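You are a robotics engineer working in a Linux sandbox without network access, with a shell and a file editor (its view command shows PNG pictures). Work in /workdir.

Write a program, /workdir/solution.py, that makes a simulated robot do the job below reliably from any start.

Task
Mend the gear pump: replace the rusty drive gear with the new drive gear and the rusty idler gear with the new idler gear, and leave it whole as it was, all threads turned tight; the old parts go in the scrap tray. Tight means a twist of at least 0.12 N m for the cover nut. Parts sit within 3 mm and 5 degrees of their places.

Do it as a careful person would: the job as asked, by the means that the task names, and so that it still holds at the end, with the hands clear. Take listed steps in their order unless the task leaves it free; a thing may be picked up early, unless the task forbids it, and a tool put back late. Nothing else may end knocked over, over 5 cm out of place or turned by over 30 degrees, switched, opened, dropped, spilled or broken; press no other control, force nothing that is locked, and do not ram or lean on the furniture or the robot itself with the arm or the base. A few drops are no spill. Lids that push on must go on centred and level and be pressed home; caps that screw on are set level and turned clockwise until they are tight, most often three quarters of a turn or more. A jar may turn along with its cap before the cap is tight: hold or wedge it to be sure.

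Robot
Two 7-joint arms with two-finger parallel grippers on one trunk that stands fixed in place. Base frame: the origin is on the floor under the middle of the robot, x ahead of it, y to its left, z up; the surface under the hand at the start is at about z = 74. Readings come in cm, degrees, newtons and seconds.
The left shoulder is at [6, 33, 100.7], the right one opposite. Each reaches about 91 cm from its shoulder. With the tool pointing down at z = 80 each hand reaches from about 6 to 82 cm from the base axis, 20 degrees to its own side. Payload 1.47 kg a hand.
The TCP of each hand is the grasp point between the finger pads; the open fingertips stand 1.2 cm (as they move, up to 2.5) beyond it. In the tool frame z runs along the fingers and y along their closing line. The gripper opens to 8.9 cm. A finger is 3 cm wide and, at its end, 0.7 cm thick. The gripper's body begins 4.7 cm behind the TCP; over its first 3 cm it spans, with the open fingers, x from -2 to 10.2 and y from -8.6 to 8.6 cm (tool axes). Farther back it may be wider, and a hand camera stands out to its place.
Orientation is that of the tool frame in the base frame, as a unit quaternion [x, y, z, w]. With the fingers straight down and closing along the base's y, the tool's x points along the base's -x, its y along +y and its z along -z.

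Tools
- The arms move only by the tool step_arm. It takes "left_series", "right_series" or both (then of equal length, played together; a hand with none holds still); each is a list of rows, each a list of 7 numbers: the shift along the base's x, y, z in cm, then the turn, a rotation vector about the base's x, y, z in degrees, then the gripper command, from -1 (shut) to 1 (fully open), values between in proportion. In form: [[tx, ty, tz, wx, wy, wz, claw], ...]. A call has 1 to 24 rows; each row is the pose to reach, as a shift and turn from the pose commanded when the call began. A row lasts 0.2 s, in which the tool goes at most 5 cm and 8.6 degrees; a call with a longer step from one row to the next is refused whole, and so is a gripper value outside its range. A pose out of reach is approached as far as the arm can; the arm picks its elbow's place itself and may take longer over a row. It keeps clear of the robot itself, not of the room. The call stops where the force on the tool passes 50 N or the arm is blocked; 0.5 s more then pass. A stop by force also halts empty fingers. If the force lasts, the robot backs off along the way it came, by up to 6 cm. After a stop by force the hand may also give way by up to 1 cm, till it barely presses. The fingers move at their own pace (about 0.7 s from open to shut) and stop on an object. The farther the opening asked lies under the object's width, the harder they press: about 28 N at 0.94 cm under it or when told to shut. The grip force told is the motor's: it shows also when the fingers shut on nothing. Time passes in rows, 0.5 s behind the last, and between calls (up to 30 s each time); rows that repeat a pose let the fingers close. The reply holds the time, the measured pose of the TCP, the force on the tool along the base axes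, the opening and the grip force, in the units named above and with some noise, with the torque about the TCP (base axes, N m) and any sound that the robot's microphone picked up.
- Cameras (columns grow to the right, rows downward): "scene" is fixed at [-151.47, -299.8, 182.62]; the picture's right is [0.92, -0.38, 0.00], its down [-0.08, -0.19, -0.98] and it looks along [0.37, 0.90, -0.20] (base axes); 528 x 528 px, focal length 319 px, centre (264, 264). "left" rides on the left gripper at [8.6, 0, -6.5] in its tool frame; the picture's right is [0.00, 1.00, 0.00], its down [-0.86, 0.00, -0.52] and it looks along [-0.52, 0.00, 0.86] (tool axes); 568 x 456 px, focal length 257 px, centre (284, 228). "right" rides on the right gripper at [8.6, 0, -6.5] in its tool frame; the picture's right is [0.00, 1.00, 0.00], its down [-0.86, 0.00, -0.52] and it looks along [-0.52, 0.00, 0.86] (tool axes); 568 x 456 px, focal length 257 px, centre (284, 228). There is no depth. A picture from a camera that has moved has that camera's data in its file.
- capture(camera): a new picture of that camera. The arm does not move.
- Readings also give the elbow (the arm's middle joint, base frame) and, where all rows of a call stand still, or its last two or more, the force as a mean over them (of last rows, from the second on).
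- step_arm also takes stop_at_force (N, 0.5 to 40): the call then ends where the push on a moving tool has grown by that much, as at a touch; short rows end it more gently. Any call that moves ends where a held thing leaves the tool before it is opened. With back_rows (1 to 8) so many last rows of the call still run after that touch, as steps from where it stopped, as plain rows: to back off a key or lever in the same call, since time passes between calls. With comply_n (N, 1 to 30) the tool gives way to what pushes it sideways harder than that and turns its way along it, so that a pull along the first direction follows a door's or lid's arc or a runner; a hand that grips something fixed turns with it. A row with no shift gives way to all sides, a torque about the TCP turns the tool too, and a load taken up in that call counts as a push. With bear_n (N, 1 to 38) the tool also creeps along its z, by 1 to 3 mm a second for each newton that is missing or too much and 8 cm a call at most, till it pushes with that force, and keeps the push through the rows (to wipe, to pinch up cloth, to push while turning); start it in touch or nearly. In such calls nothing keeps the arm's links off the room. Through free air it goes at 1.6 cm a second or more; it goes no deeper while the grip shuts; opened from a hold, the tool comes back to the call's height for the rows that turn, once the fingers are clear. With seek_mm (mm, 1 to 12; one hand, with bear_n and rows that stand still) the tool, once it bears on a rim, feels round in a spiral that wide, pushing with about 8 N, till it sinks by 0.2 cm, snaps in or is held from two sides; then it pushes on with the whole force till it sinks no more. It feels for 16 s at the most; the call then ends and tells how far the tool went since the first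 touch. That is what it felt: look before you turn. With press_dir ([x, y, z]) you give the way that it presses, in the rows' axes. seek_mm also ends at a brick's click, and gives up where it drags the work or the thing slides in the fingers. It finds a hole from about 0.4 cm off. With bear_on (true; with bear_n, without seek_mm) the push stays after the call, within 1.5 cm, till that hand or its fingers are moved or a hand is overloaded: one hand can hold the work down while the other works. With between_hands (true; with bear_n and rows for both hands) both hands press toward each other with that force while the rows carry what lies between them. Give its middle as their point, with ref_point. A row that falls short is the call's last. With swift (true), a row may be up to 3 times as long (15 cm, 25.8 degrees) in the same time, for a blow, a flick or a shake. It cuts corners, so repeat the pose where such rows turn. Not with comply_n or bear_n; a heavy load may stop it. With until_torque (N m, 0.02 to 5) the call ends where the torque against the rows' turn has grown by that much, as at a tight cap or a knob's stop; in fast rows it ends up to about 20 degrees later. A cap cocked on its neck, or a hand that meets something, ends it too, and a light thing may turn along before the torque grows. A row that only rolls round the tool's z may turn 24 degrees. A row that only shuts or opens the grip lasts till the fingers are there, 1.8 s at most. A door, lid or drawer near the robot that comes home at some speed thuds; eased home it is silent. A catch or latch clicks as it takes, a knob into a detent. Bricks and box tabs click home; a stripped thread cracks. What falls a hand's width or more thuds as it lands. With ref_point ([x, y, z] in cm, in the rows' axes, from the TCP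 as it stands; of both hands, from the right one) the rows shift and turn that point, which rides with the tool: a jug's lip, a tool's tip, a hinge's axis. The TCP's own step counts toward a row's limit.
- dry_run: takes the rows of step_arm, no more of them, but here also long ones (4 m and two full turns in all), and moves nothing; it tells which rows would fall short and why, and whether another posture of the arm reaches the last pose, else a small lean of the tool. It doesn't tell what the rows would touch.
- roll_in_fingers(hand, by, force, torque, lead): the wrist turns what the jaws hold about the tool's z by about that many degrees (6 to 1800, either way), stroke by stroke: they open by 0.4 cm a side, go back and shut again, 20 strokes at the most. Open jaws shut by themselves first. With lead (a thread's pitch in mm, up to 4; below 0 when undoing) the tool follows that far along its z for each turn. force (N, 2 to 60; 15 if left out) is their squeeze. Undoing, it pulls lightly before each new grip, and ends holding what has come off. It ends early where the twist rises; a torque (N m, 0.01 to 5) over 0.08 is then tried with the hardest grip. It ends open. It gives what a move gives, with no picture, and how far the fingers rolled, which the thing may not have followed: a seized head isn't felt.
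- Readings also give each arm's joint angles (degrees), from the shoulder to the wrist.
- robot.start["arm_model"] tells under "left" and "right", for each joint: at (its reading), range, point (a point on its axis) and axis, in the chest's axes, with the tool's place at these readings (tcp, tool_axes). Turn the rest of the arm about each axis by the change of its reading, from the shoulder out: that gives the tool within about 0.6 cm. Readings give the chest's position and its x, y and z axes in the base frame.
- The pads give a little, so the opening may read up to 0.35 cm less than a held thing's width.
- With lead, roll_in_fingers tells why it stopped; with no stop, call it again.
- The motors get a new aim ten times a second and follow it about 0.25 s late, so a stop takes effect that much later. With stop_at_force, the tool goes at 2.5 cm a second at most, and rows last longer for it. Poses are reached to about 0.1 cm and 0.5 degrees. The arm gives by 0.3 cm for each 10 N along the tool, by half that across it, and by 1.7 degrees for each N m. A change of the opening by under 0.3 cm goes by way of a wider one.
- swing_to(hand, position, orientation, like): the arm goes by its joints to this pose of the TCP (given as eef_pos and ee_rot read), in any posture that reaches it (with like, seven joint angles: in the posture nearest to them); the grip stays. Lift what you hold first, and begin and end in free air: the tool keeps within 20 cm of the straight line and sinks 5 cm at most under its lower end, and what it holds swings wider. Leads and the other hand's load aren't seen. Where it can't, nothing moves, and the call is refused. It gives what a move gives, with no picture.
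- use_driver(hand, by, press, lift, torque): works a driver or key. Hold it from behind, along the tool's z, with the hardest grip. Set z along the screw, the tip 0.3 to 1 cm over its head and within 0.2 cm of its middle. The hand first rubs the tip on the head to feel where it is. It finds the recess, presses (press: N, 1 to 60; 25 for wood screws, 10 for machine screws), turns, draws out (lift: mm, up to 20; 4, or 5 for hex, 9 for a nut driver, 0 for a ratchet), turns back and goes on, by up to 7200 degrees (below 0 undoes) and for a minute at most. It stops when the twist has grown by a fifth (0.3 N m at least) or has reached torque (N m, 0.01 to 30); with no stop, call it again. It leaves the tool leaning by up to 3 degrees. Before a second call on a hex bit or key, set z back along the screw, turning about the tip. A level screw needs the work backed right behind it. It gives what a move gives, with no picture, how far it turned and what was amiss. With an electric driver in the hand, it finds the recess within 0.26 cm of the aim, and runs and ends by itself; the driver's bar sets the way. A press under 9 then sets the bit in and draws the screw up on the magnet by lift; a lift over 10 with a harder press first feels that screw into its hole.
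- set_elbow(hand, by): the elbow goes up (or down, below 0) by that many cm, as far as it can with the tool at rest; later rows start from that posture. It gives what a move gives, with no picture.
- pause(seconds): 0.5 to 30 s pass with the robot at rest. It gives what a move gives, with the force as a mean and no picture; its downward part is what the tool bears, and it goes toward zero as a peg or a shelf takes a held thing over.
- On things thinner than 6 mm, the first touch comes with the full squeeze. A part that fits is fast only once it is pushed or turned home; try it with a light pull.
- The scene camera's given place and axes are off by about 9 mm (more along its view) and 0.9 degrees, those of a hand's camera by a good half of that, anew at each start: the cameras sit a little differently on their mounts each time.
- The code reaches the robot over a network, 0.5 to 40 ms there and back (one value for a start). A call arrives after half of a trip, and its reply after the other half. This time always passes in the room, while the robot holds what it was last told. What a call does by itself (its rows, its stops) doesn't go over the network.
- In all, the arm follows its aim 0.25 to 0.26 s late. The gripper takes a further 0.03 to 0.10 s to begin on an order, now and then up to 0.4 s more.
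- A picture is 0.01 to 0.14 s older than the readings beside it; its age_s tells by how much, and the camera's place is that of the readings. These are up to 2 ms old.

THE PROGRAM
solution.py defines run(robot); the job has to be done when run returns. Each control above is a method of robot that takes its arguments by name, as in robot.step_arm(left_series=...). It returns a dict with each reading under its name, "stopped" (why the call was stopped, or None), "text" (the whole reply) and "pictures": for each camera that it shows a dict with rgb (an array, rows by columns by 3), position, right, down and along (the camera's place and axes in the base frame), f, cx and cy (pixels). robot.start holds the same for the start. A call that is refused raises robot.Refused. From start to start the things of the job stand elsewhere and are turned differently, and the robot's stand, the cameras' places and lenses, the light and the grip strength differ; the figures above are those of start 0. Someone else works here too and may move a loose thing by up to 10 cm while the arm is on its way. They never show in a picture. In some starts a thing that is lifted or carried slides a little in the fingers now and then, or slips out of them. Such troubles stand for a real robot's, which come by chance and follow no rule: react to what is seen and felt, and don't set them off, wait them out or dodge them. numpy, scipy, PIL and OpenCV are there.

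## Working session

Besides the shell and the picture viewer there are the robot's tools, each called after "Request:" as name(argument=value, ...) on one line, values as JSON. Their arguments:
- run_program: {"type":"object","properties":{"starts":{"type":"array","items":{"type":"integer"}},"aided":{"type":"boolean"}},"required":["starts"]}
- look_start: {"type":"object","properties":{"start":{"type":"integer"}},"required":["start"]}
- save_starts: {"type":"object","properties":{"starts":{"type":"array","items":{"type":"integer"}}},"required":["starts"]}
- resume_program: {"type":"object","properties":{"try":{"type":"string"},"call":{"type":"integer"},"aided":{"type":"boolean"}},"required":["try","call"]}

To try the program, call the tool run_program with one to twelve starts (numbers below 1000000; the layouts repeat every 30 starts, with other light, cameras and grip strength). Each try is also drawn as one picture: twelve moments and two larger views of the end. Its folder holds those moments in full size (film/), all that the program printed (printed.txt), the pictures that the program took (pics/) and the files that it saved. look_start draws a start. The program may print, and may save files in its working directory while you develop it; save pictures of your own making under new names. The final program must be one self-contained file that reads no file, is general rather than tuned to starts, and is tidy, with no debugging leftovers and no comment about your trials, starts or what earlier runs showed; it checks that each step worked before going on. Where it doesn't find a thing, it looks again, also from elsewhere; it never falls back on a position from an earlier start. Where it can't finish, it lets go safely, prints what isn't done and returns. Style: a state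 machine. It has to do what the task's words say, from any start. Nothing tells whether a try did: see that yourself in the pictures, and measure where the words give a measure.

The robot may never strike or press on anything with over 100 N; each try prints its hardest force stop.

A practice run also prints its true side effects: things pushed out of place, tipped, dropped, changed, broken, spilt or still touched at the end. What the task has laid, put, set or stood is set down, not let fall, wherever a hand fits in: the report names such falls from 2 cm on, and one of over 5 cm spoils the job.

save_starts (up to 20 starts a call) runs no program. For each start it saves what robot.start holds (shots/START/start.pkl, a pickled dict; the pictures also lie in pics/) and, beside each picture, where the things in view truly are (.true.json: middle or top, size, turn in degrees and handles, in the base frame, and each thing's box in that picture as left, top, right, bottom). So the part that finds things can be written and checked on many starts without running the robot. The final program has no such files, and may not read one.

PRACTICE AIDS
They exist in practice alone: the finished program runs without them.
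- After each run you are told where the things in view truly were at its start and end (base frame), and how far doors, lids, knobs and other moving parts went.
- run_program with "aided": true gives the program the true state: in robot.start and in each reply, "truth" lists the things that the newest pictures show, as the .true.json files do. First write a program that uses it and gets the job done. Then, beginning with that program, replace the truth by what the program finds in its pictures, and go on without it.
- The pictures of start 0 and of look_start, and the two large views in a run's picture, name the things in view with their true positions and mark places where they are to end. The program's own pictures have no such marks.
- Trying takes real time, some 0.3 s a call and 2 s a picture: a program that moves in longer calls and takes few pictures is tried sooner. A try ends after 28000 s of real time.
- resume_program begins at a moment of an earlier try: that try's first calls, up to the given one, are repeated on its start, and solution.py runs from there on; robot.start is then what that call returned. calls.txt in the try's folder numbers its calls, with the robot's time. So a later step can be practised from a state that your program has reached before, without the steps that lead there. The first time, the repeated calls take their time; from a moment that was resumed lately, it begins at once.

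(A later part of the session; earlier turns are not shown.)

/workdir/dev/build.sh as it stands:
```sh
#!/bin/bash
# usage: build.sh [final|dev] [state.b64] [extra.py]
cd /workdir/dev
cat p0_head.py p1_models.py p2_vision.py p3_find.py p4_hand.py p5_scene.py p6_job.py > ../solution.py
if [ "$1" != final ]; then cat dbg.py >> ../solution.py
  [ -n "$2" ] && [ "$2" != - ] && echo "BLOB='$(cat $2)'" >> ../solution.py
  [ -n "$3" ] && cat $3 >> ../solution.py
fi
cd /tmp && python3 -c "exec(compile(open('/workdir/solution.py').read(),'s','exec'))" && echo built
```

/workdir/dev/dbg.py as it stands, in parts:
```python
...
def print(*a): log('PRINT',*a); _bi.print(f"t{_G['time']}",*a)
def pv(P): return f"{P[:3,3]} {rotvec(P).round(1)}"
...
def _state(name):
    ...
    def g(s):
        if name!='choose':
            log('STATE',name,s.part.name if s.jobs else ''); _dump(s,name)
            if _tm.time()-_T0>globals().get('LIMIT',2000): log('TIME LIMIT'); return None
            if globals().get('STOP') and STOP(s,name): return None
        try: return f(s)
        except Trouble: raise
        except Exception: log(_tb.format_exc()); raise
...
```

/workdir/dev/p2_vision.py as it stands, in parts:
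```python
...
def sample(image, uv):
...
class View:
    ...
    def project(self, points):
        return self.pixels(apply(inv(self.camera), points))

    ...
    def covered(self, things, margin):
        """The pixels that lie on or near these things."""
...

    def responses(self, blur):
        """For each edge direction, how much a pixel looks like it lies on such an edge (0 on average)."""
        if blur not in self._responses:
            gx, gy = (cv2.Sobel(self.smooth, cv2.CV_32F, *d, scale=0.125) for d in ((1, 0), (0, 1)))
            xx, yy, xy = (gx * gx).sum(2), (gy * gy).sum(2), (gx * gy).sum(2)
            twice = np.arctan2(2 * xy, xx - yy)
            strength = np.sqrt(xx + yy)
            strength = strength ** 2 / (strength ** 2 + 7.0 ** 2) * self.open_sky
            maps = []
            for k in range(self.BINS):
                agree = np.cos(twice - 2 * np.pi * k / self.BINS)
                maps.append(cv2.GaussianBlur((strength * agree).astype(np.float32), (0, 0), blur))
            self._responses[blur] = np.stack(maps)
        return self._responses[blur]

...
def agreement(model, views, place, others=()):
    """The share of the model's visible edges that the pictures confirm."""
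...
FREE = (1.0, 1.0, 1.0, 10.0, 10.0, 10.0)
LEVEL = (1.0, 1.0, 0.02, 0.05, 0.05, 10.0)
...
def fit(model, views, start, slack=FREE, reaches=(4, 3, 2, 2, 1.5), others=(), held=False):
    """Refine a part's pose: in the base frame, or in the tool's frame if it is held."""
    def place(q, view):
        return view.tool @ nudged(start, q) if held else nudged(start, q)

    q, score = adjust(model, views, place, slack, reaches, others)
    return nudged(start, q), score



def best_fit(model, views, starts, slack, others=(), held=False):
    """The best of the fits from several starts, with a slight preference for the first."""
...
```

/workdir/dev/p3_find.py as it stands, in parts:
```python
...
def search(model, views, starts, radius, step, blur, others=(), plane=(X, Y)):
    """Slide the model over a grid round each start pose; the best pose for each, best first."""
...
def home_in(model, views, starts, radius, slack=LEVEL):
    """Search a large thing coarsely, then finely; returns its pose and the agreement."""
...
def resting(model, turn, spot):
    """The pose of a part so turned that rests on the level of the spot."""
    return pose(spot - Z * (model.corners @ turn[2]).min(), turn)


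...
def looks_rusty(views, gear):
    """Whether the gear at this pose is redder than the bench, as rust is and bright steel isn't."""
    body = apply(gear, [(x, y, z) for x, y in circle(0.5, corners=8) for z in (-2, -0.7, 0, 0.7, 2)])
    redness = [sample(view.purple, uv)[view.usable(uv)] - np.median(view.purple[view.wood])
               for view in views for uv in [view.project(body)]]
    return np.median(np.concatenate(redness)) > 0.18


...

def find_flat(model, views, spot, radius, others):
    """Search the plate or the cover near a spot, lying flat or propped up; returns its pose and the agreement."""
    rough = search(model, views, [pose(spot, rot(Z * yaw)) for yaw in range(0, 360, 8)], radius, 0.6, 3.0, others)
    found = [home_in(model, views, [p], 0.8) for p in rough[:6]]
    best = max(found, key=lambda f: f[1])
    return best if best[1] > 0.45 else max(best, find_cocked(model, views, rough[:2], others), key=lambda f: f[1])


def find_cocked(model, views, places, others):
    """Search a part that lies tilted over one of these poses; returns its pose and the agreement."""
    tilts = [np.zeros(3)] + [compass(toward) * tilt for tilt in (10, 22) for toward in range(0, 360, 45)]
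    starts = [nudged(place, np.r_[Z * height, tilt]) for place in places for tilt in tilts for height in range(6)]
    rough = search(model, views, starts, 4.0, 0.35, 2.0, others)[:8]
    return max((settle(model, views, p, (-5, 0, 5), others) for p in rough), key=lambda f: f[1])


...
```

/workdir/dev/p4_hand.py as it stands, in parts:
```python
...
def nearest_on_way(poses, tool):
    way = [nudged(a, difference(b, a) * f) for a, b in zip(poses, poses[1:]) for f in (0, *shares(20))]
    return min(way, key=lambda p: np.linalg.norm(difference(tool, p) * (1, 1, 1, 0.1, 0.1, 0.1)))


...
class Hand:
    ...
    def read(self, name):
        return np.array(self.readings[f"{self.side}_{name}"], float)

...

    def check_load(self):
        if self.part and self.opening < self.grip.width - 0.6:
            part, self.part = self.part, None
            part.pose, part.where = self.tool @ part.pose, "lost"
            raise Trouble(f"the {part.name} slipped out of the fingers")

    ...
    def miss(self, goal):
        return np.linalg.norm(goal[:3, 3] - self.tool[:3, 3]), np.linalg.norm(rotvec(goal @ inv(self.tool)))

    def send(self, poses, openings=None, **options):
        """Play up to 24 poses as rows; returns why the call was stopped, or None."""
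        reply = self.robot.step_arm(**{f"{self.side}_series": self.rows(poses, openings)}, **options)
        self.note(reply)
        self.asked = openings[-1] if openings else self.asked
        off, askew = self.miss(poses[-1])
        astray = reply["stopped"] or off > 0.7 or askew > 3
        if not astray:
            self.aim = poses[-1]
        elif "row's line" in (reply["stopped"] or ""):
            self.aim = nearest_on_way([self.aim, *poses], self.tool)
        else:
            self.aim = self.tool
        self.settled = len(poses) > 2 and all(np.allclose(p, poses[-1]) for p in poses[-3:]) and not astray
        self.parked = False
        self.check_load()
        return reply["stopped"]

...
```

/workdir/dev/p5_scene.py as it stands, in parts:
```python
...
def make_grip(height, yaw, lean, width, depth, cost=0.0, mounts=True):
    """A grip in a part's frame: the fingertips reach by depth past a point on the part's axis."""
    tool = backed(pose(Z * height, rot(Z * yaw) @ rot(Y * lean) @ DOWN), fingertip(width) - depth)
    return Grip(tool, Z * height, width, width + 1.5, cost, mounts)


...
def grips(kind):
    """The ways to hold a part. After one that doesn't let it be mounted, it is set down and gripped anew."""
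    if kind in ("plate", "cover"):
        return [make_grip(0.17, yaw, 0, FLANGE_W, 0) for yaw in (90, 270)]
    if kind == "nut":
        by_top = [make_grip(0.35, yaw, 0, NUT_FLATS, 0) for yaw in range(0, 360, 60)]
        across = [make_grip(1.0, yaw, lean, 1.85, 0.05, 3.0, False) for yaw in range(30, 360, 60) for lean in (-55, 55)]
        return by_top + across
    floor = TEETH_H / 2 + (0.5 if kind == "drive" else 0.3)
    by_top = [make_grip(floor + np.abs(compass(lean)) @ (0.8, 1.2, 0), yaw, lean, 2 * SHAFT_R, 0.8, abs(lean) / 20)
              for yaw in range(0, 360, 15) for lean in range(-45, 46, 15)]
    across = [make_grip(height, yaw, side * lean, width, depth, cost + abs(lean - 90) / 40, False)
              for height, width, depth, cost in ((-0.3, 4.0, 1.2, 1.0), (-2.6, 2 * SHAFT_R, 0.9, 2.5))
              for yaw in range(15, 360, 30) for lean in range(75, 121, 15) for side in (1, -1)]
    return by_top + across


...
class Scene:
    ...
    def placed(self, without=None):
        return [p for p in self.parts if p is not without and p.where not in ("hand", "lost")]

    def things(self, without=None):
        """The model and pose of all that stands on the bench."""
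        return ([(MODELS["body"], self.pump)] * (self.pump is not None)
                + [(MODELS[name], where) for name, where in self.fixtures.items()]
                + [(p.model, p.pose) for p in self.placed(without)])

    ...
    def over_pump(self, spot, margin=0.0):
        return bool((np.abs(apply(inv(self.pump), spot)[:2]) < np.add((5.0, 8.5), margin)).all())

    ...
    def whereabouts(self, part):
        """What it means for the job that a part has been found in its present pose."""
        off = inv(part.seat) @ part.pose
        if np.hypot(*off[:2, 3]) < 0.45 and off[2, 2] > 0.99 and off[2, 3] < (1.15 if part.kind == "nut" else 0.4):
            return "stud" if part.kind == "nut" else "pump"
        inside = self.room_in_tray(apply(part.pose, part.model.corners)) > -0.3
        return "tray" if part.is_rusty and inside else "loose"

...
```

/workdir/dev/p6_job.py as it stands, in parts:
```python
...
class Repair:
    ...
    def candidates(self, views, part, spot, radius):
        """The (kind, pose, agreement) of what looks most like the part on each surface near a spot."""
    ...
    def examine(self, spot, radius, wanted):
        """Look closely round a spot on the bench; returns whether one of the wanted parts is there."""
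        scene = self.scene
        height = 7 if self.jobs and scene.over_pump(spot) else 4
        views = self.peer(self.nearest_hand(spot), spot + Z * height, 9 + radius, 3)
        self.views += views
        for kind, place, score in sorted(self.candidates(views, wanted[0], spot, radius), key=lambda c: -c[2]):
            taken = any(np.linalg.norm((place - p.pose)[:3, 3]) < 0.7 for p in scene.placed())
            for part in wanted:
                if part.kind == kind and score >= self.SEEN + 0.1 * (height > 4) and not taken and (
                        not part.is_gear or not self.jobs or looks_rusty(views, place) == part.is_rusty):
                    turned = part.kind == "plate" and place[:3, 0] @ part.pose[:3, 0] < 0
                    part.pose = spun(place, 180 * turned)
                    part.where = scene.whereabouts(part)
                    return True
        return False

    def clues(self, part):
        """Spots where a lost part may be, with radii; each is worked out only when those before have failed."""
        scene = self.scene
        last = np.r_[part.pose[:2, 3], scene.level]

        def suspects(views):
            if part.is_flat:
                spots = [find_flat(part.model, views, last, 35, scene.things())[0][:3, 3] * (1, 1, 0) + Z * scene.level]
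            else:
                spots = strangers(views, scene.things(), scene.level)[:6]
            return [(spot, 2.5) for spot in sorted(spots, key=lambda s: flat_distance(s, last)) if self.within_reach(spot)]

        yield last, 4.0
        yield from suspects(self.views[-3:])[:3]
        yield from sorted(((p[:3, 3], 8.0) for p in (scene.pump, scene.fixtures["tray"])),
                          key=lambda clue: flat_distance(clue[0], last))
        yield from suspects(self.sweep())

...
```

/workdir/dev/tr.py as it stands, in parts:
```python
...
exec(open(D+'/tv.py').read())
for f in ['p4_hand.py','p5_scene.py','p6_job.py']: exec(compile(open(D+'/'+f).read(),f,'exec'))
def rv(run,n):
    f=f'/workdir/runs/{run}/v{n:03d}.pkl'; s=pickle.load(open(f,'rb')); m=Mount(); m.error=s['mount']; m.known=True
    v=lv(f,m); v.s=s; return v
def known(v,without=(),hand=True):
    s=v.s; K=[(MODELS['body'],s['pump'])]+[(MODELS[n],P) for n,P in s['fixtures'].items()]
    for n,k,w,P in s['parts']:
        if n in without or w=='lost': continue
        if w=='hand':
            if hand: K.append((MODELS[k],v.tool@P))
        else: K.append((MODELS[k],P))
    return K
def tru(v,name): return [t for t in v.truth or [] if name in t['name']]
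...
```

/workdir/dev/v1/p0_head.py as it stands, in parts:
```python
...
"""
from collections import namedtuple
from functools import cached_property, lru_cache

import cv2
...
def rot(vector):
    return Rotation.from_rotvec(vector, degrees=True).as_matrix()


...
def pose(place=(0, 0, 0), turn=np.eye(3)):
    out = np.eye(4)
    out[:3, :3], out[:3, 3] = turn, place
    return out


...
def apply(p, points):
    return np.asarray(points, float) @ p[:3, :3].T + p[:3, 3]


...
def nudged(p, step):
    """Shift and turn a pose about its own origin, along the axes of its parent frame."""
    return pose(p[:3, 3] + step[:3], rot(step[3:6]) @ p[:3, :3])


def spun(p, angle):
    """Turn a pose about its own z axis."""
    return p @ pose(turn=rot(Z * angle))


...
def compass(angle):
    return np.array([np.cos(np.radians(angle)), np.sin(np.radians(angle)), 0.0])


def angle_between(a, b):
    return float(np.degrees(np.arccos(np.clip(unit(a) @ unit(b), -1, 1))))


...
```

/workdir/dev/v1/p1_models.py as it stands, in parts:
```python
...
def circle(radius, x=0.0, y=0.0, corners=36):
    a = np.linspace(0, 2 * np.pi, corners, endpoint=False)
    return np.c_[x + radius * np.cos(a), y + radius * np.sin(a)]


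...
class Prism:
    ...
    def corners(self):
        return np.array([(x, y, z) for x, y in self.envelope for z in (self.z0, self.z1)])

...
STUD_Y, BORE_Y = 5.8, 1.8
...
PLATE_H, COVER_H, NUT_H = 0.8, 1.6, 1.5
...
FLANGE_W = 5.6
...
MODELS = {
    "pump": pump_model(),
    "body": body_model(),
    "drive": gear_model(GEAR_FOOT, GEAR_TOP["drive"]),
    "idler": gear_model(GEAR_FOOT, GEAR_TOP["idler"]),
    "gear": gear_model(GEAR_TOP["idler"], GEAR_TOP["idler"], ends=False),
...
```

View /workdir/v/a.png

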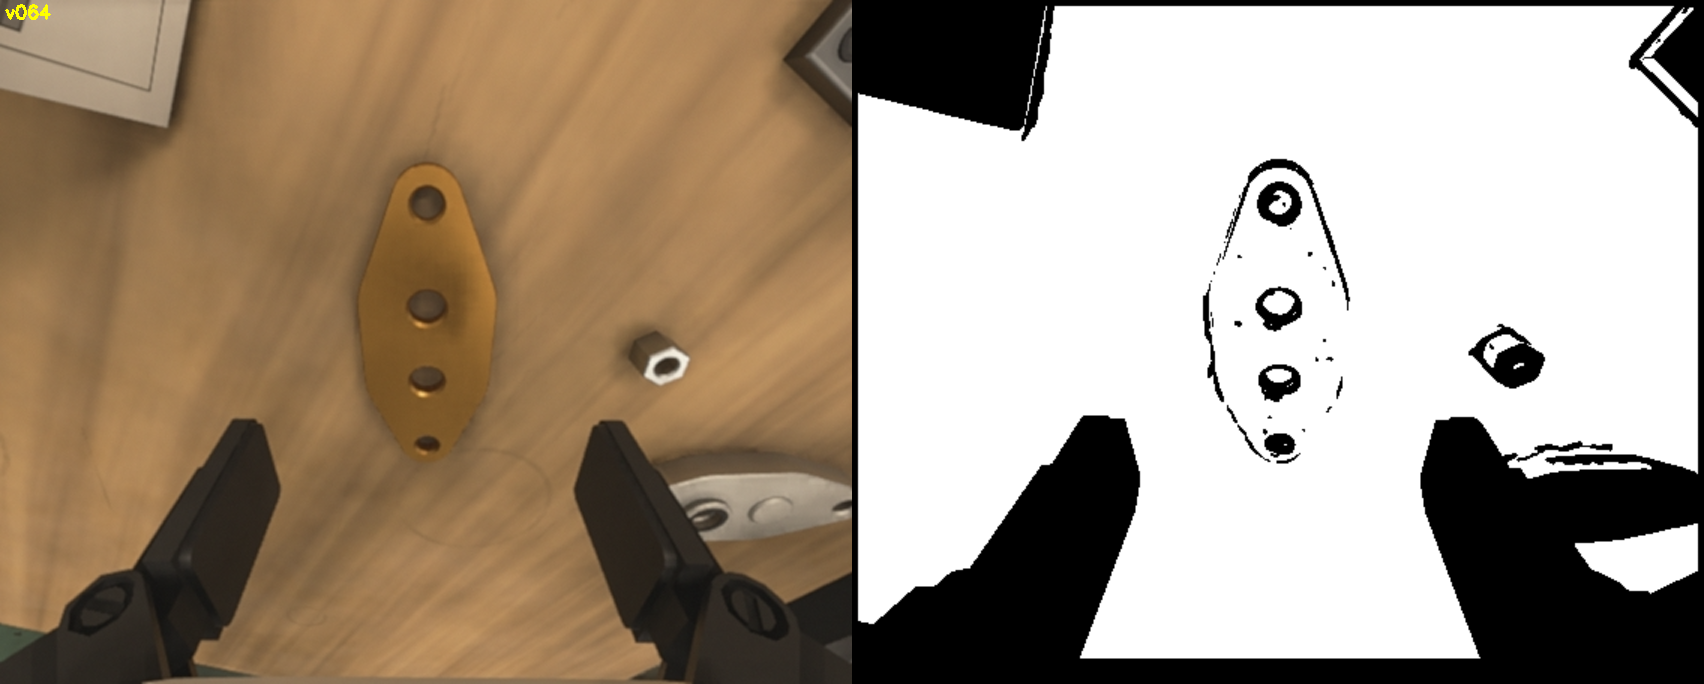

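```bash
cd /workdir/dev; python3 - <<'E'
import re
def sub(f,a,b):
    s=open(f).read(); assert s.count(a)==1,(f,a,s.count(a)); open(f,'w').write(s.replace(a,b))
sub('p0_head.py','from collections import namedtuple\n','from collections import namedtuple\nfrom copy import copy\n')
sub('p2_vision.py','''    def responses(self, blur):''','''    def apart_from(self, things):
        """The same picture with these things blanked out."""
        rest = copy(self)
        rest.open_sky, rest._responses = self.open_sky * ~self.covered(things, 3), {}
        return rest

    def responses(self, blur):''')
sub('p2_vision.py','''    return nudged(start, q), score



def best_fit''','''    return nudged(start, q), score


def best_fit''')
s=open('p3_find.py').read()
a=s.index('def find_flat'); b=s.index('def find_cocked')
s=s[:a]+'''def spot_flat(model, views, spot, radius, others):
    """The level pose near a spot in which the plate or the cover best explains the edges of no other thing."""
    rest = [view.apart_from(others) for view in views]
    rough = search(model, rest, [pose(spot, rot(Z * yaw)) for yaw in range(0, 180, 8)], radius, 0.6, 3.0)
    return max((home_in(model, rest, [p], 0.8) for p in rough[:5]), key=lambda f: f[1])[0]


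def find_flat(model, views, spot, radius, others):
    """Search the plate or the cover near a spot, lying flat or propped up; returns its pose and the agreement."""
    level = spot_flat(model, views, spot, radius, others)
    flat = fit(model, views, level, LEVEL, others=others)
    tilted = [resting(model, level[:3, :3] @ rot(compass(toward) * 8), level[:3, 3]) for toward in range(0, 360, 90)]
    found = [fit(model, views, p, FREE, (6, 5, 4, 3, 2, 2, 1.5), others) for p in tilted]
    if max(score for _, score in found + [flat]) < 0.45:
        found.append(find_cocked(model, views, [level], others))
    return max([flat] + found, key=lambda f: f[1] + 0.04 * (f is flat))


def seal_is_at_drive_end(views, cover):
    """Whether a cover at this pose has its dark shaft seal, and not its plain boss, over the drive gear."""
    rings = [apply(cover, np.c_[circle(0.8, 0, y, 12), np.full(12, COVER_H + 0.4)]) for y in (BORE_Y, -BORE_Y)]
    drive, idler = (np.median([sample(view.smooth, view.project(ring)) for view in views]) for ring in rings)
    return drive < idler


'''+s[b:]
open('p3_find.py','w').write(s)
sub('p4_hand.py','''    def check_load(self):
        if self.part and self.opening < self.grip.width - 0.6:
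            part, self.part = self.part, None
            part.pose, part.where = self.tool @ part.pose, "lost"
''','''    def check_load(self, way=()):
        """Notice a part that has left the fingers; it will have done so about two rows back along the way."""
        if self.part and self.opening < self.grip.width - 0.6:
            part, self.part, way = self.part, None, [*way, self.tool]
            row = np.argmin([self.miss(p)[0] for p in way[:-1]] or [0])
            part.pose, part.where = way[max(0, row - 2)] @ part.pose, "lost"
''')
sub('p4_hand.py','''        off, askew = self.miss(poses[-1])
        astray''','''        way, (off, askew) = [self.aim, *poses], self.miss(poses[-1])
        astray''')
sub('p4_hand.py','nearest_on_way([self.aim, *poses], self.tool)','nearest_on_way(way, self.tool)')
sub('p4_hand.py','''        self.parked = False
        self.check_load()
        return reply''','''        self.parked = False
        self.check_load(way)
        return reply''')
sub('p5_scene.py','''        return [make_grip(0.17, yaw, 0, FLANGE_W, 0) for yaw in (90, 270)]''',
'''        return [make_grip(height, yaw, 0, FLANGE_W, 0, cost)
                for yaw in (90, 270) for height, cost in ((0.17, 0.0), (0.45, 4.0))]''')
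s=open('p6_job.py').read()
a=s.index('        for kind, place, score in sorted(self.candidates'); b=s.index('    def clues')
s=s[:a]+'''        for kind, place, score in sorted(self.candidates(views, wanted[0], spot, radius), key=lambda c: -c[2]):
            part = next((p for p in wanted if p.kind == kind), None)
            if part and self.is_part(views, part, place, score):
                if part.kind == "cover":
                    place = spun(place, 180 * (not seal_is_at_drive_end(views, place)))
                elif part.kind == "plate":
                    place = spun(place, 180 * (place[:3, 0] @ part.pose[:3, 0] < 0))
                part.pose = place
                part.where = scene.whereabouts(part)
                return True
        return False

    def is_part(self, views, part, place, score):
        """Whether what shows at this pose is the part, and not its twin or chance edges on the pump."""
        scene = self.scene
        taken = any((np.abs((place - p.pose)[:3, 3]) < (0.7, 0.7, 0.4)).all() for p in scene.placed())
        if taken or score < self.SEEN + 0.1 * scene.over_pump(place[:3, 3]):
            return False
        return not (part.is_gear and self.jobs) or looks_rusty(views, place) == part.is_rusty

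'''+s[b:]
s=s.replace('spots = [find_flat(part.model, views, last, 35, scene.things())[0][:3, 3] * (1, 1, 0) + Z * scene.level]','spots = [spot_flat(part.model, views, last, 35, scene.things())[:3, 3]]')
open('p6_job.py','w').write(s)
E
cat > t42.py <<'E'
exec(open('/workdir/dev/tr.py').read())
for ns,name,kind,spot in (((48,49,50),'pump cover','cover',(37.86,17.01)),((21,22,23),'pump cover','cover',(44,12.7)),((64,),'wear plate','plate',(55,20)),((61,64),'wear plate','plate',(55,20)),((67,),'pump cover','cover',(45,20))):
    V=[rv('015_start0',n) for n in ns]; K=known(V[-1],without=(name,)); m=MODELS[kind]
    t=time.time(); P,s=find_flat(m,V,np.r_[spot,74.13],12,K)
    print(ns,pv(P),round(s,2),'tilt',angle_between(P[:3,2],Z),seal_is_at_drive_end(V,P),[(t['centre'],t['yaw'],t['tilt']) for t in tru(V[0],name)],round(time.time()-t,1))
    t=time.time(); print('   wide',pv(spot_flat(m,V,np.r_[spot,74.13],35,K)),round(time.time()-t,1))
E
python3 -c "__file__='/workdir/dev/t42.py'; exec(open(__file__).read())"
```

```text
(48, 49, 50) [ 42.022  10.589  74.557 -10.484   0.41  121.014] 0.57 tilt 8.642532313697762 False [([42.0, 10.8, 75.6], -149.0, 10)] 2.1
   wide [ 41.85   10.7    74.121  -0.002  -0.002 121.501] 5.6
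(21, 22, 23) [  46.288   19.611   74.128    0.002   -0.    -178.699] 0.09 tilt 0.0011805948516157895 False [([51.0, 3.5, 82.4], -90.0, 0)] 4.9
   wide [29.195  6.275 74.129 -0.    -0.    -0.717] 6.8
(64,) [60.48  26.067 74.109 -0.008 -0.001 30.175] 0.53 tilt 0.00816266680861389 False [([60.5, 26.1, 74.4], -60.0, 0)] 0.7
   wide [60.479 26.065 74.117 -0.005 -0.001 30.194] 2.4
(61, 64) [60.367 26.182 73.879  0.205  0.39  29.798] 0.57 tilt 0.43578534870805274 True [([60.5, 26.1, 74.4], -60.0, 0)] 1.4
   wide [60.487 26.044 74.109 -0.007 -0.006 30.014] 4.7
(67,) [ 40.837  26.292  73.714   3.086   0.033 122.634] 0.65 tilt 2.529983350187673 False [([41.0, 26.4, 75.0], -147.0, 0)] 0.7
   wide [ 40.881  26.335  74.132   0.001  -0.002 121.322] 2.4
```

```bash
cd /workdir/dev; python3 - <<'E'
def sub(f,a,b):
    s=open(f).read(); assert s.count(a)==1,(f,a,s.count(a)); open(f,'w').write(s.replace(a,b))
sub('p3_find.py','''    return max([flat] + found, key=lambda f: f[1] + 0.04 * (f is flat))
''','''    propped = [f for f in found if apply(f[0], model.corners)[:, 2].max() > level[2, 3] + model.corners[:, 2].max() + 0.5]
    return max([flat] + propped, key=lambda f: f[1] + 0.04 * (f is flat))
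''')
E
python3 -c "__file__='/workdir/dev/t42.py'; exec(open(__file__).read())"; (timeout 500 python3 fake.py 3 2>&1 | tail -3); ./build.sh dev; cat ../runs/015_start1/printed.txt | tail
```

```text
(48, 49, 50) [ 42.022  10.589  74.557 -10.484   0.41  121.014] 0.57 tilt 8.642532313697762 False [([42.0, 10.8, 75.6], -149.0, 10)] 1.9
   wide [ 41.85   10.7    74.121  -0.002  -0.002 121.501] 6.6
(21, 22, 23) [  46.288   19.611   74.128    0.002   -0.    -178.699] 0.09 tilt 0.0011805948516157895 False [([51.0, 3.5, 82.4], -90.0, 0)] 6.4
   wide [29.195  6.275 74.129 -0.    -0.    -0.717] 7.3
(64,) [60.48  26.067 74.109 -0.008 -0.001 30.175] 0.53 tilt 0.00816266680861389 False [([60.5, 26.1, 74.4], -60.0, 0)] 0.6
   wide [60.479 26.065 74.117 -0.005 -0.001 30.194] 2.3
(61, 64) [60.482 26.062 74.095 -0.012 -0.01  30.056] 0.52 tilt 0.015794749326291168 False [([60.5, 26.1, 74.4], -60.0, 0)] 1.1
   wide [60.487 26.044 74.109 -0.007 -0.006 30.014] 3.9
(67,) [ 40.889  26.338  74.132   0.001  -0.002 121.322] 0.41 tilt 0.002022431188450025 False [([41.0, 26.4, 75.0], -147.0, 0)] 0.6
   wide [ 40.881  26.335  74.132   0.001  -0.002 121.322] 2.1
== layout 3 None
t563.5 The pump is mended.
   robot time 563 calls 366 pics 46 cpu 7
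built
t721.5 The pump is mended.
```

```bash
cd /workdir/dev; sed -i "s/get('LIMIT',2000)/get('LIMIT',4000)/" dbg.py; ./build.sh dev
```

```text
built
```

Request:
run_program(starts=[2,7,10,15,18,22,28,5], aided=true)

```text
start 2: the program ran to its end; ended at 540 s after 298 calls; force stops 1, the hardest at 50 N; side effects: none; picture: runs/016_start2/film.png
truly, at the start (base frame, cm): new drive gear middle [61.3, -18.1, 78.7], turned -24.0 degrees; new idler gear middle [44.0, -12.0, 76.4], turned 63.0 degrees; wear plate middle [46.0, 8.5, 80.9], turned -90.0 degrees; pump cover middle [46.0, 8.5, 82.4], turned -90.0 degrees; cover nut middle [46.0, 14.3, 83.7], turned -90.0 degrees; cover nut middle [46.0, 2.7, 83.7], turned -90.0 degrees; rusty drive gear middle [46.0, 10.3, 80.3], turned -90.0 degrees; scrap top [34.5, -17.5, 74.4], turned -88.0 degrees; scrap tray middle [34.5, -17.5, 75.7], turned -88.0 degrees
truly, at the end (base frame, cm): new drive gear middle [46.0, 10.4, 80.3], turned -28.0 degrees; new idler gear middle [26.8, 1.9, 76.0], turned 9.0 degrees; pump cover middle [59.0, 21.5, 75.0], turned -60.0 degrees; cover nut middle [31.9, 8.0, 74.7], turned 30.0 degrees; rusty drive gear middle [36.6, -18.5, 76.5], turned 0.0 degrees; rusty idler gear middle [32.1, -13.6, 76.4], turned -121.0 degrees; scrap top [34.4, -17.4, 74.4], turned -88.0 degrees; scrap tray middle [34.4, -17.4, 75.7], turned -88.0 degrees
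t497.5 In mount: the left hand fell 1.8 cm and 1 degrees short (stopped in row 2 (left hand): the force on the tool passed its limit at 50 N (the readings are from after the stop); the commanded pose is now the measured one)
t501.9 In mount: no hand has a clear way there
t510.0 In set_aside: the new idler gear did not come to rest where it should
t519.7 In set_aside: the new idler gear did not come to rest where it should
t539.7 Not done: new idler gear to the pump; wear plate to the pump; pump cover to the pump; cover nut to the pump; cover nut to the pump.

start 7: the program ran to its end; ended at 858 s after 463 calls; force stops 0; side effects: none; picture: runs/016_start7/film.png
truly, at the start (base frame, cm): new drive gear middle [61.2, 13.1, 78.7], turned 68.0 degrees; new idler gear middle [54.6, -24.4, 76.1], turned 96.0 degrees; wear plate middle [56.0, -1.5, 80.9], turned -90.0 degrees; pump cover middle [56.0, -1.5, 82.4], turned -90.0 degrees; cover nut middle [56.0, 4.3, 83.7], turned -90.0 degrees; cover nut middle [56.0, -7.3, 83.7], turned -90.0 degrees; rusty drive gear middle [56.0, 0.3, 80.3], turned -90.0 degrees; scrap top [43.7, -27.5, 74.4], turned -93.0 degrees; scrap tray middle [43.7, -27.5, 75.7], turned -93.0 degrees
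truly, at the end (base frame, cm): new drive gear middle [56.0, 0.3, 80.3], turned 34.0 degrees; wear plate middle [56.0, -1.4, 80.9], turned -90.0 degrees; pump cover middle [56.0, -1.5, 82.4], turned -90.0 degrees; cover nut middle [56.0, 4.3, 83.7], turned -107.0 degrees; cover nut middle [56.0, -7.3, 83.7], turned 72.0 degrees; rusty drive gear middle [42.0, -31.8, 76.5], turned -123.0 degrees; rusty idler gear middle [44.6, -22.6, 76.4], turned -71.0 degrees; scrap top [43.7, -27.5, 74.4], turned -93.0 degrees; scrap tray middle [43.7, -27.5, 75.7], turned -93.0 degrees
t528.7 In pick_up: the fingers shut to 0.0 cm on the wear plate, not to 5.6
t533.0 In pick_up: the wear plate is not where it was
t571.9 In mount: the wear plate slipped out of the fingers
t858.3 The pump is mended.

start 10: the program ran to its end; ended at 429 s after 218 calls; force stops 0; side effects: none; picture: runs/016_start10/film.png
truly, at the start (base frame, cm): new drive gear middle [49.2, -22.0, 76.7], turned -97.0 degrees; new idler gear middle [43.2, 20.5, 77.4], turned -162.0 degrees; wear plate middle [51.0, 8.5, 80.9], turned -90.0 degrees; pump cover middle [51.0, 8.5, 82.4], turned -90.0 degrees; cover nut middle [51.0, 14.3, 83.7], turned -90.0 degrees; cover nut middle [51.0, 2.7, 83.7], turned -90.0 degrees; rusty drive gear middle [51.0, 10.3, 80.3], turned -90.0 degrees; scrap top [39.5, -17.4, 74.4], turned -91.0 degrees; scrap tray middle [39.6, -17.4, 75.7], turned -91.0 degrees; leaflet middle [77.0, -3.8, 87.3], turned -71.0 degrees
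truly, at the end (base frame, cm): new drive gear middle [49.2, -22.0, 76.7], turned -97.0 degrees; new idler gear middle [43.2, 20.5, 77.4], turned -162.0 degrees; wear plate middle [60.5, 36.4, 74.4], turned -60.0 degrees; pump cover middle [44.0, 33.5, 75.0], turned -150.0 degrees; cover nut middle [36.5, 7.9, 74.7], turned 30.0 degrees; cover nut middle [56.0, 25.9, 74.7], turned 90.0 degrees; rusty drive gear middle [39.6, -18.0, 76.5], turned 3.0 degrees; rusty idler gear middle [47.0, 48.4, 77.4], turned -45.0 degrees; scrap top [39.5, -17.4, 74.4], turned -91.0 degrees; scrap tray middle [39.5, -17.4, 75.7], turned -91.0 degrees
t385.3 In scrap: no hand has a clear way there
t389.1 In scrap: no hand has a clear way there
t389.1 In scrap: no hand has a clear way there
t410.8 In scrap: no hand has a clear way there
t414.4 In scrap: no hand has a clear way there
t429.4 Not done: rusty idler gear to the tray; new drive gear to the pump; new idler gear to the pump; wear plate to the pump; pump cover to the pump; cover nut to the pump; cover nut to the pump.

start 15: the program ran to its end; ended at 756 s after 403 calls; force stops 0; side effects: none; picture: runs/016_start15/film.png
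truly, at the start (base frame, cm): new drive gear middle [68.7, -1.7, 78.7], turned -141.0 degrees; new idler gear middle [54.0, -15.5, 76.4], turned -33.0 degrees; wear plate middle [56.0, 8.5, 80.9], turned -90.0 degrees; pump cover middle [56.0, 8.5, 82.4], turned -90.0 degrees; cover nut middle [56.0, 14.3, 83.7], turned -90.0 degrees; cover nut middle [56.0, 2.7, 83.7], turned -90.0 degrees; rusty drive gear middle [56.0, 10.3, 80.3], turned -90.0 degrees; scrap top [44.5, -17.5, 74.4], turned -89.0 degrees; scrap tray middle [44.5, -17.5, 75.7], turned -89.0 degrees
truly, at the end (base frame, cm): new drive gear middle [56.0, 10.3, 80.3], turned -150.0 degrees; wear plate middle [56.0, 8.5, 80.9], turned -90.0 degrees; pump cover middle [56.0, 8.5, 82.4], turned -90.0 degrees; cover nut middle [56.0, 14.3, 83.7], turned 16.0 degrees; cover nut middle [56.0, 2.7, 83.7], turned -15.0 degrees; rusty drive gear middle [43.5, -21.3, 76.5], turned -121.0 degrees; rusty idler gear middle [44.0, -12.8, 76.5], turned -91.0 degrees; scrap top [44.5, -17.5, 74.4], turned -89.0 degrees; scrap tray middle [44.5, -17.5, 75.7], turned -89.0 degrees
t755.9 The pump is mended.

start 18: the program ran to its end; ended at 912 s after 570 calls; force stops 0; side effects: gp nut1 on the floor; picture: runs/016_start18/film.png
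truly, at the start (base frame, cm): new drive gear middle [52.3, -18.9, 78.7], turned 111.0 degrees; new idler gear middle [67.1, -16.1, 76.1], turned 92.0 degrees; wear plate middle [51.0, 8.5, 80.9], turned -90.0 degrees; pump cover middle [51.0, 8.5, 82.4], turned -90.0 degrees; cover nut middle [51.0, 14.3, 83.7], turned -90.0 degrees; cover nut middle [51.0, 2.7, 83.7], turned -90.0 degrees; rusty drive gear middle [51.0, 10.3, 80.3], turned -90.0 degrees; scrap top [40.0, -17.5, 74.4], turned -90.0 degrees; scrap tray middle [40.0, -17.5, 75.7], turned -90.0 degrees; leaflet middle [72.5, 14.9, 87.3], turned -94.0 degrees
truly, at the end (base frame, cm): new drive gear middle [51.0, 10.3, 80.3], turned 121.0 degrees; wear plate middle [51.0, 8.5, 80.9], turned -90.0 degrees; pump cover middle [51.0, 8.5, 82.4], turned -90.0 degrees; cover nut middle [51.0, 14.3, 83.7], turned 14.0 degrees; rusty drive gear middle [39.1, -13.5, 76.5], turned 116.0 degrees; rusty idler gear middle [39.7, -19.5, 76.5], turned -88.0 degrees; scrap top [40.0, -17.5, 74.4], turned -90.0 degrees; scrap tray middle [40.0, -17.5, 75.7], turned -90.0 degrees
t702.1 In pick_up: the fingers shut to 0.0 cm on the cover nut, not to 1.7
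t705.5 In pick_up: the cover nut is not where it was
t749.2 In set_aside: the cover nut slipped out of the fingers
t905.8 In pick_up: no hand has a clear way there
t907.7 In pick_up: no hand has a clear way there
t907.7 In pick_up: no hand has a clear way there
t911.9 Not done: cover nut to the pump.

start 22: the program ran to its end; ended at 874 s after 446 calls; force stops 0; side effects: none; picture: runs/016_start22/film.png
truly, at the start (base frame, cm): new drive gear middle [40.9, -8.7, 78.7], turned -14.0 degrees; new idler gear middle [49.0, -24.8, 76.5], turned -97.0 degrees; wear plate middle [51.0, -1.5, 80.9], turned -90.0 degrees; pump cover middle [51.0, -1.5, 82.4], turned -90.0 degrees; cover nut middle [51.0, 4.3, 83.7], turned -90.0 degrees; cover nut middle [51.0, -7.3, 83.7], turned -90.0 degrees; rusty drive gear middle [51.0, 0.3, 80.3], turned -90.0 degrees; scrap top [39.2, -27.4, 74.4], turned -88.0 degrees; scrap tray middle [39.2, -27.4, 75.7], turned -88.0 degrees
truly, at the end (base frame, cm): new drive gear middle [51.0, 0.3, 80.3], turned 3.0 degrees; wear plate middle [51.0, -1.5, 80.9], turned -90.0 degrees; pump cover middle [51.0, -1.5, 82.4], turned -90.0 degrees; cover nut middle [51.0, 4.3, 83.7], turned 38.0 degrees; cover nut middle [51.0, -7.3, 83.7], turned -12.0 degrees; rusty drive gear middle [38.6, -31.0, 76.4], turned 41.0 degrees; rusty idler gear middle [38.5, -22.2, 76.5], turned -94.0 degrees; scrap top [39.2, -27.5, 74.4], turned -88.0 degrees; scrap tray middle [39.2, -27.5, 75.7], turned -88.0 degrees
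t475.2 In mount: the left hand fell 1.4 cm and 1 degrees short (None)
t684.0 In mount: the cover nut does not go home
t873.5 The pump is mended.

start 28: the program did not end by itself; ended at 179 s after 150 calls; force stops 0; side effects: none; picture: runs/016_start28/film.png
truly, at the start (base frame, cm): new drive gear middle [45.1, -30.7, 76.5], turned -99.0 degrees; new idler gear middle [31.2, -5.9, 77.4], turned -63.0 degrees; wear plate middle [46.0, -1.5, 80.9], turned -90.0 degrees; pump cover middle [46.0, -1.5, 82.4], turned -90.0 degrees; cover nut middle [46.0, 4.3, 83.7], turned -90.0 degrees; cover nut middle [46.0, -7.3, 83.7], turned -90.0 degrees; rusty drive gear middle [46.0, 0.3, 80.3], turned -90.0 degrees; scrap top [34.6, -27.4, 74.4], turned -91.0 degrees; scrap tray middle [34.6, -27.4, 75.7], turned -91.0 degrees; leaflet middle [66.9, -10.5, 87.3], turned -84.0 degrees
truly, at the end (base frame, cm): new drive gear middle [45.1, -30.7, 76.5], turned -99.0 degrees; new idler gear middle [31.2, -5.9, 77.4], turned -63.0 degrees; wear plate middle [46.0, -1.5, 80.9], turned -90.0 degrees; pump cover middle [46.0, -1.5, 82.4], turned -90.0 degrees; cover nut middle [46.0, 4.3, 83.7], turned -90.0 degrees; cover nut middle [46.0, -7.3, 83.7], turned -90.0 degrees; rusty drive gear middle [46.0, 0.3, 80.3], turned -90.0 degrees; scrap top [34.6, -27.4, 74.4], turned -91.0 degrees; leaflet middle [66.9, -10.5, 87.3], turned -84.0 degrees; scrap tray middle [34.6, -27.4, 75.7], turned -91.0 degrees
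t148.8 In survey: a new gear is not to be seen

start 5: the program ran to its end; ended at 726 s after 372 calls; force stops 0; side effects: none; picture: runs/016_start5/film.png
truly, at the start (base frame, cm): new drive gear middle [55.0, 27.6, 78.7], turned -157.0 degrees; new idler gear middle [38.3, 3.7, 77.4], turned 83.0 degrees; wear plate middle [51.0, 13.5, 80.9], turned -90.0 degrees; pump cover middle [51.0, 13.5, 82.4], turned -90.0 degrees; cover nut middle [51.0, 19.3, 83.7], turned -90.0 degrees; cover nut middle [51.0, 7.7, 83.7], turned -90.0 degrees; rusty drive gear middle [51.0, 15.3, 80.3], turned -90.0 degrees; scrap top [40.0, -12.5, 74.4], turned -90.0 degrees; scrap tray middle [40.0, -12.5, 75.7], turned -90.0 degrees
truly, at the end (base frame, cm): new drive gear middle [51.0, 15.3, 80.3], turned 179.0 degrees; wear plate middle [51.0, 13.5, 80.9], turned -90.0 degrees; pump cover middle [51.0, 13.5, 82.4], turned -90.0 degrees; cover nut middle [51.0, 19.3, 83.7], turned 14.0 degrees; cover nut middle [51.0, 7.7, 83.7], turned -14.0 degrees; rusty drive gear middle [37.5, -13.6, 76.5], turned -180.0 degrees; rusty idler gear middle [42.5, -8.3, 76.4], turned -61.0 degrees; scrap top [40.0, -12.5, 74.4], turned -90.0 degrees; turning holder middle [44.3, -83.2, 78.3], turned -90.0 degrees
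t632.1 In mount: the cover nut does not go home
t726.0 The pump is mended.
```

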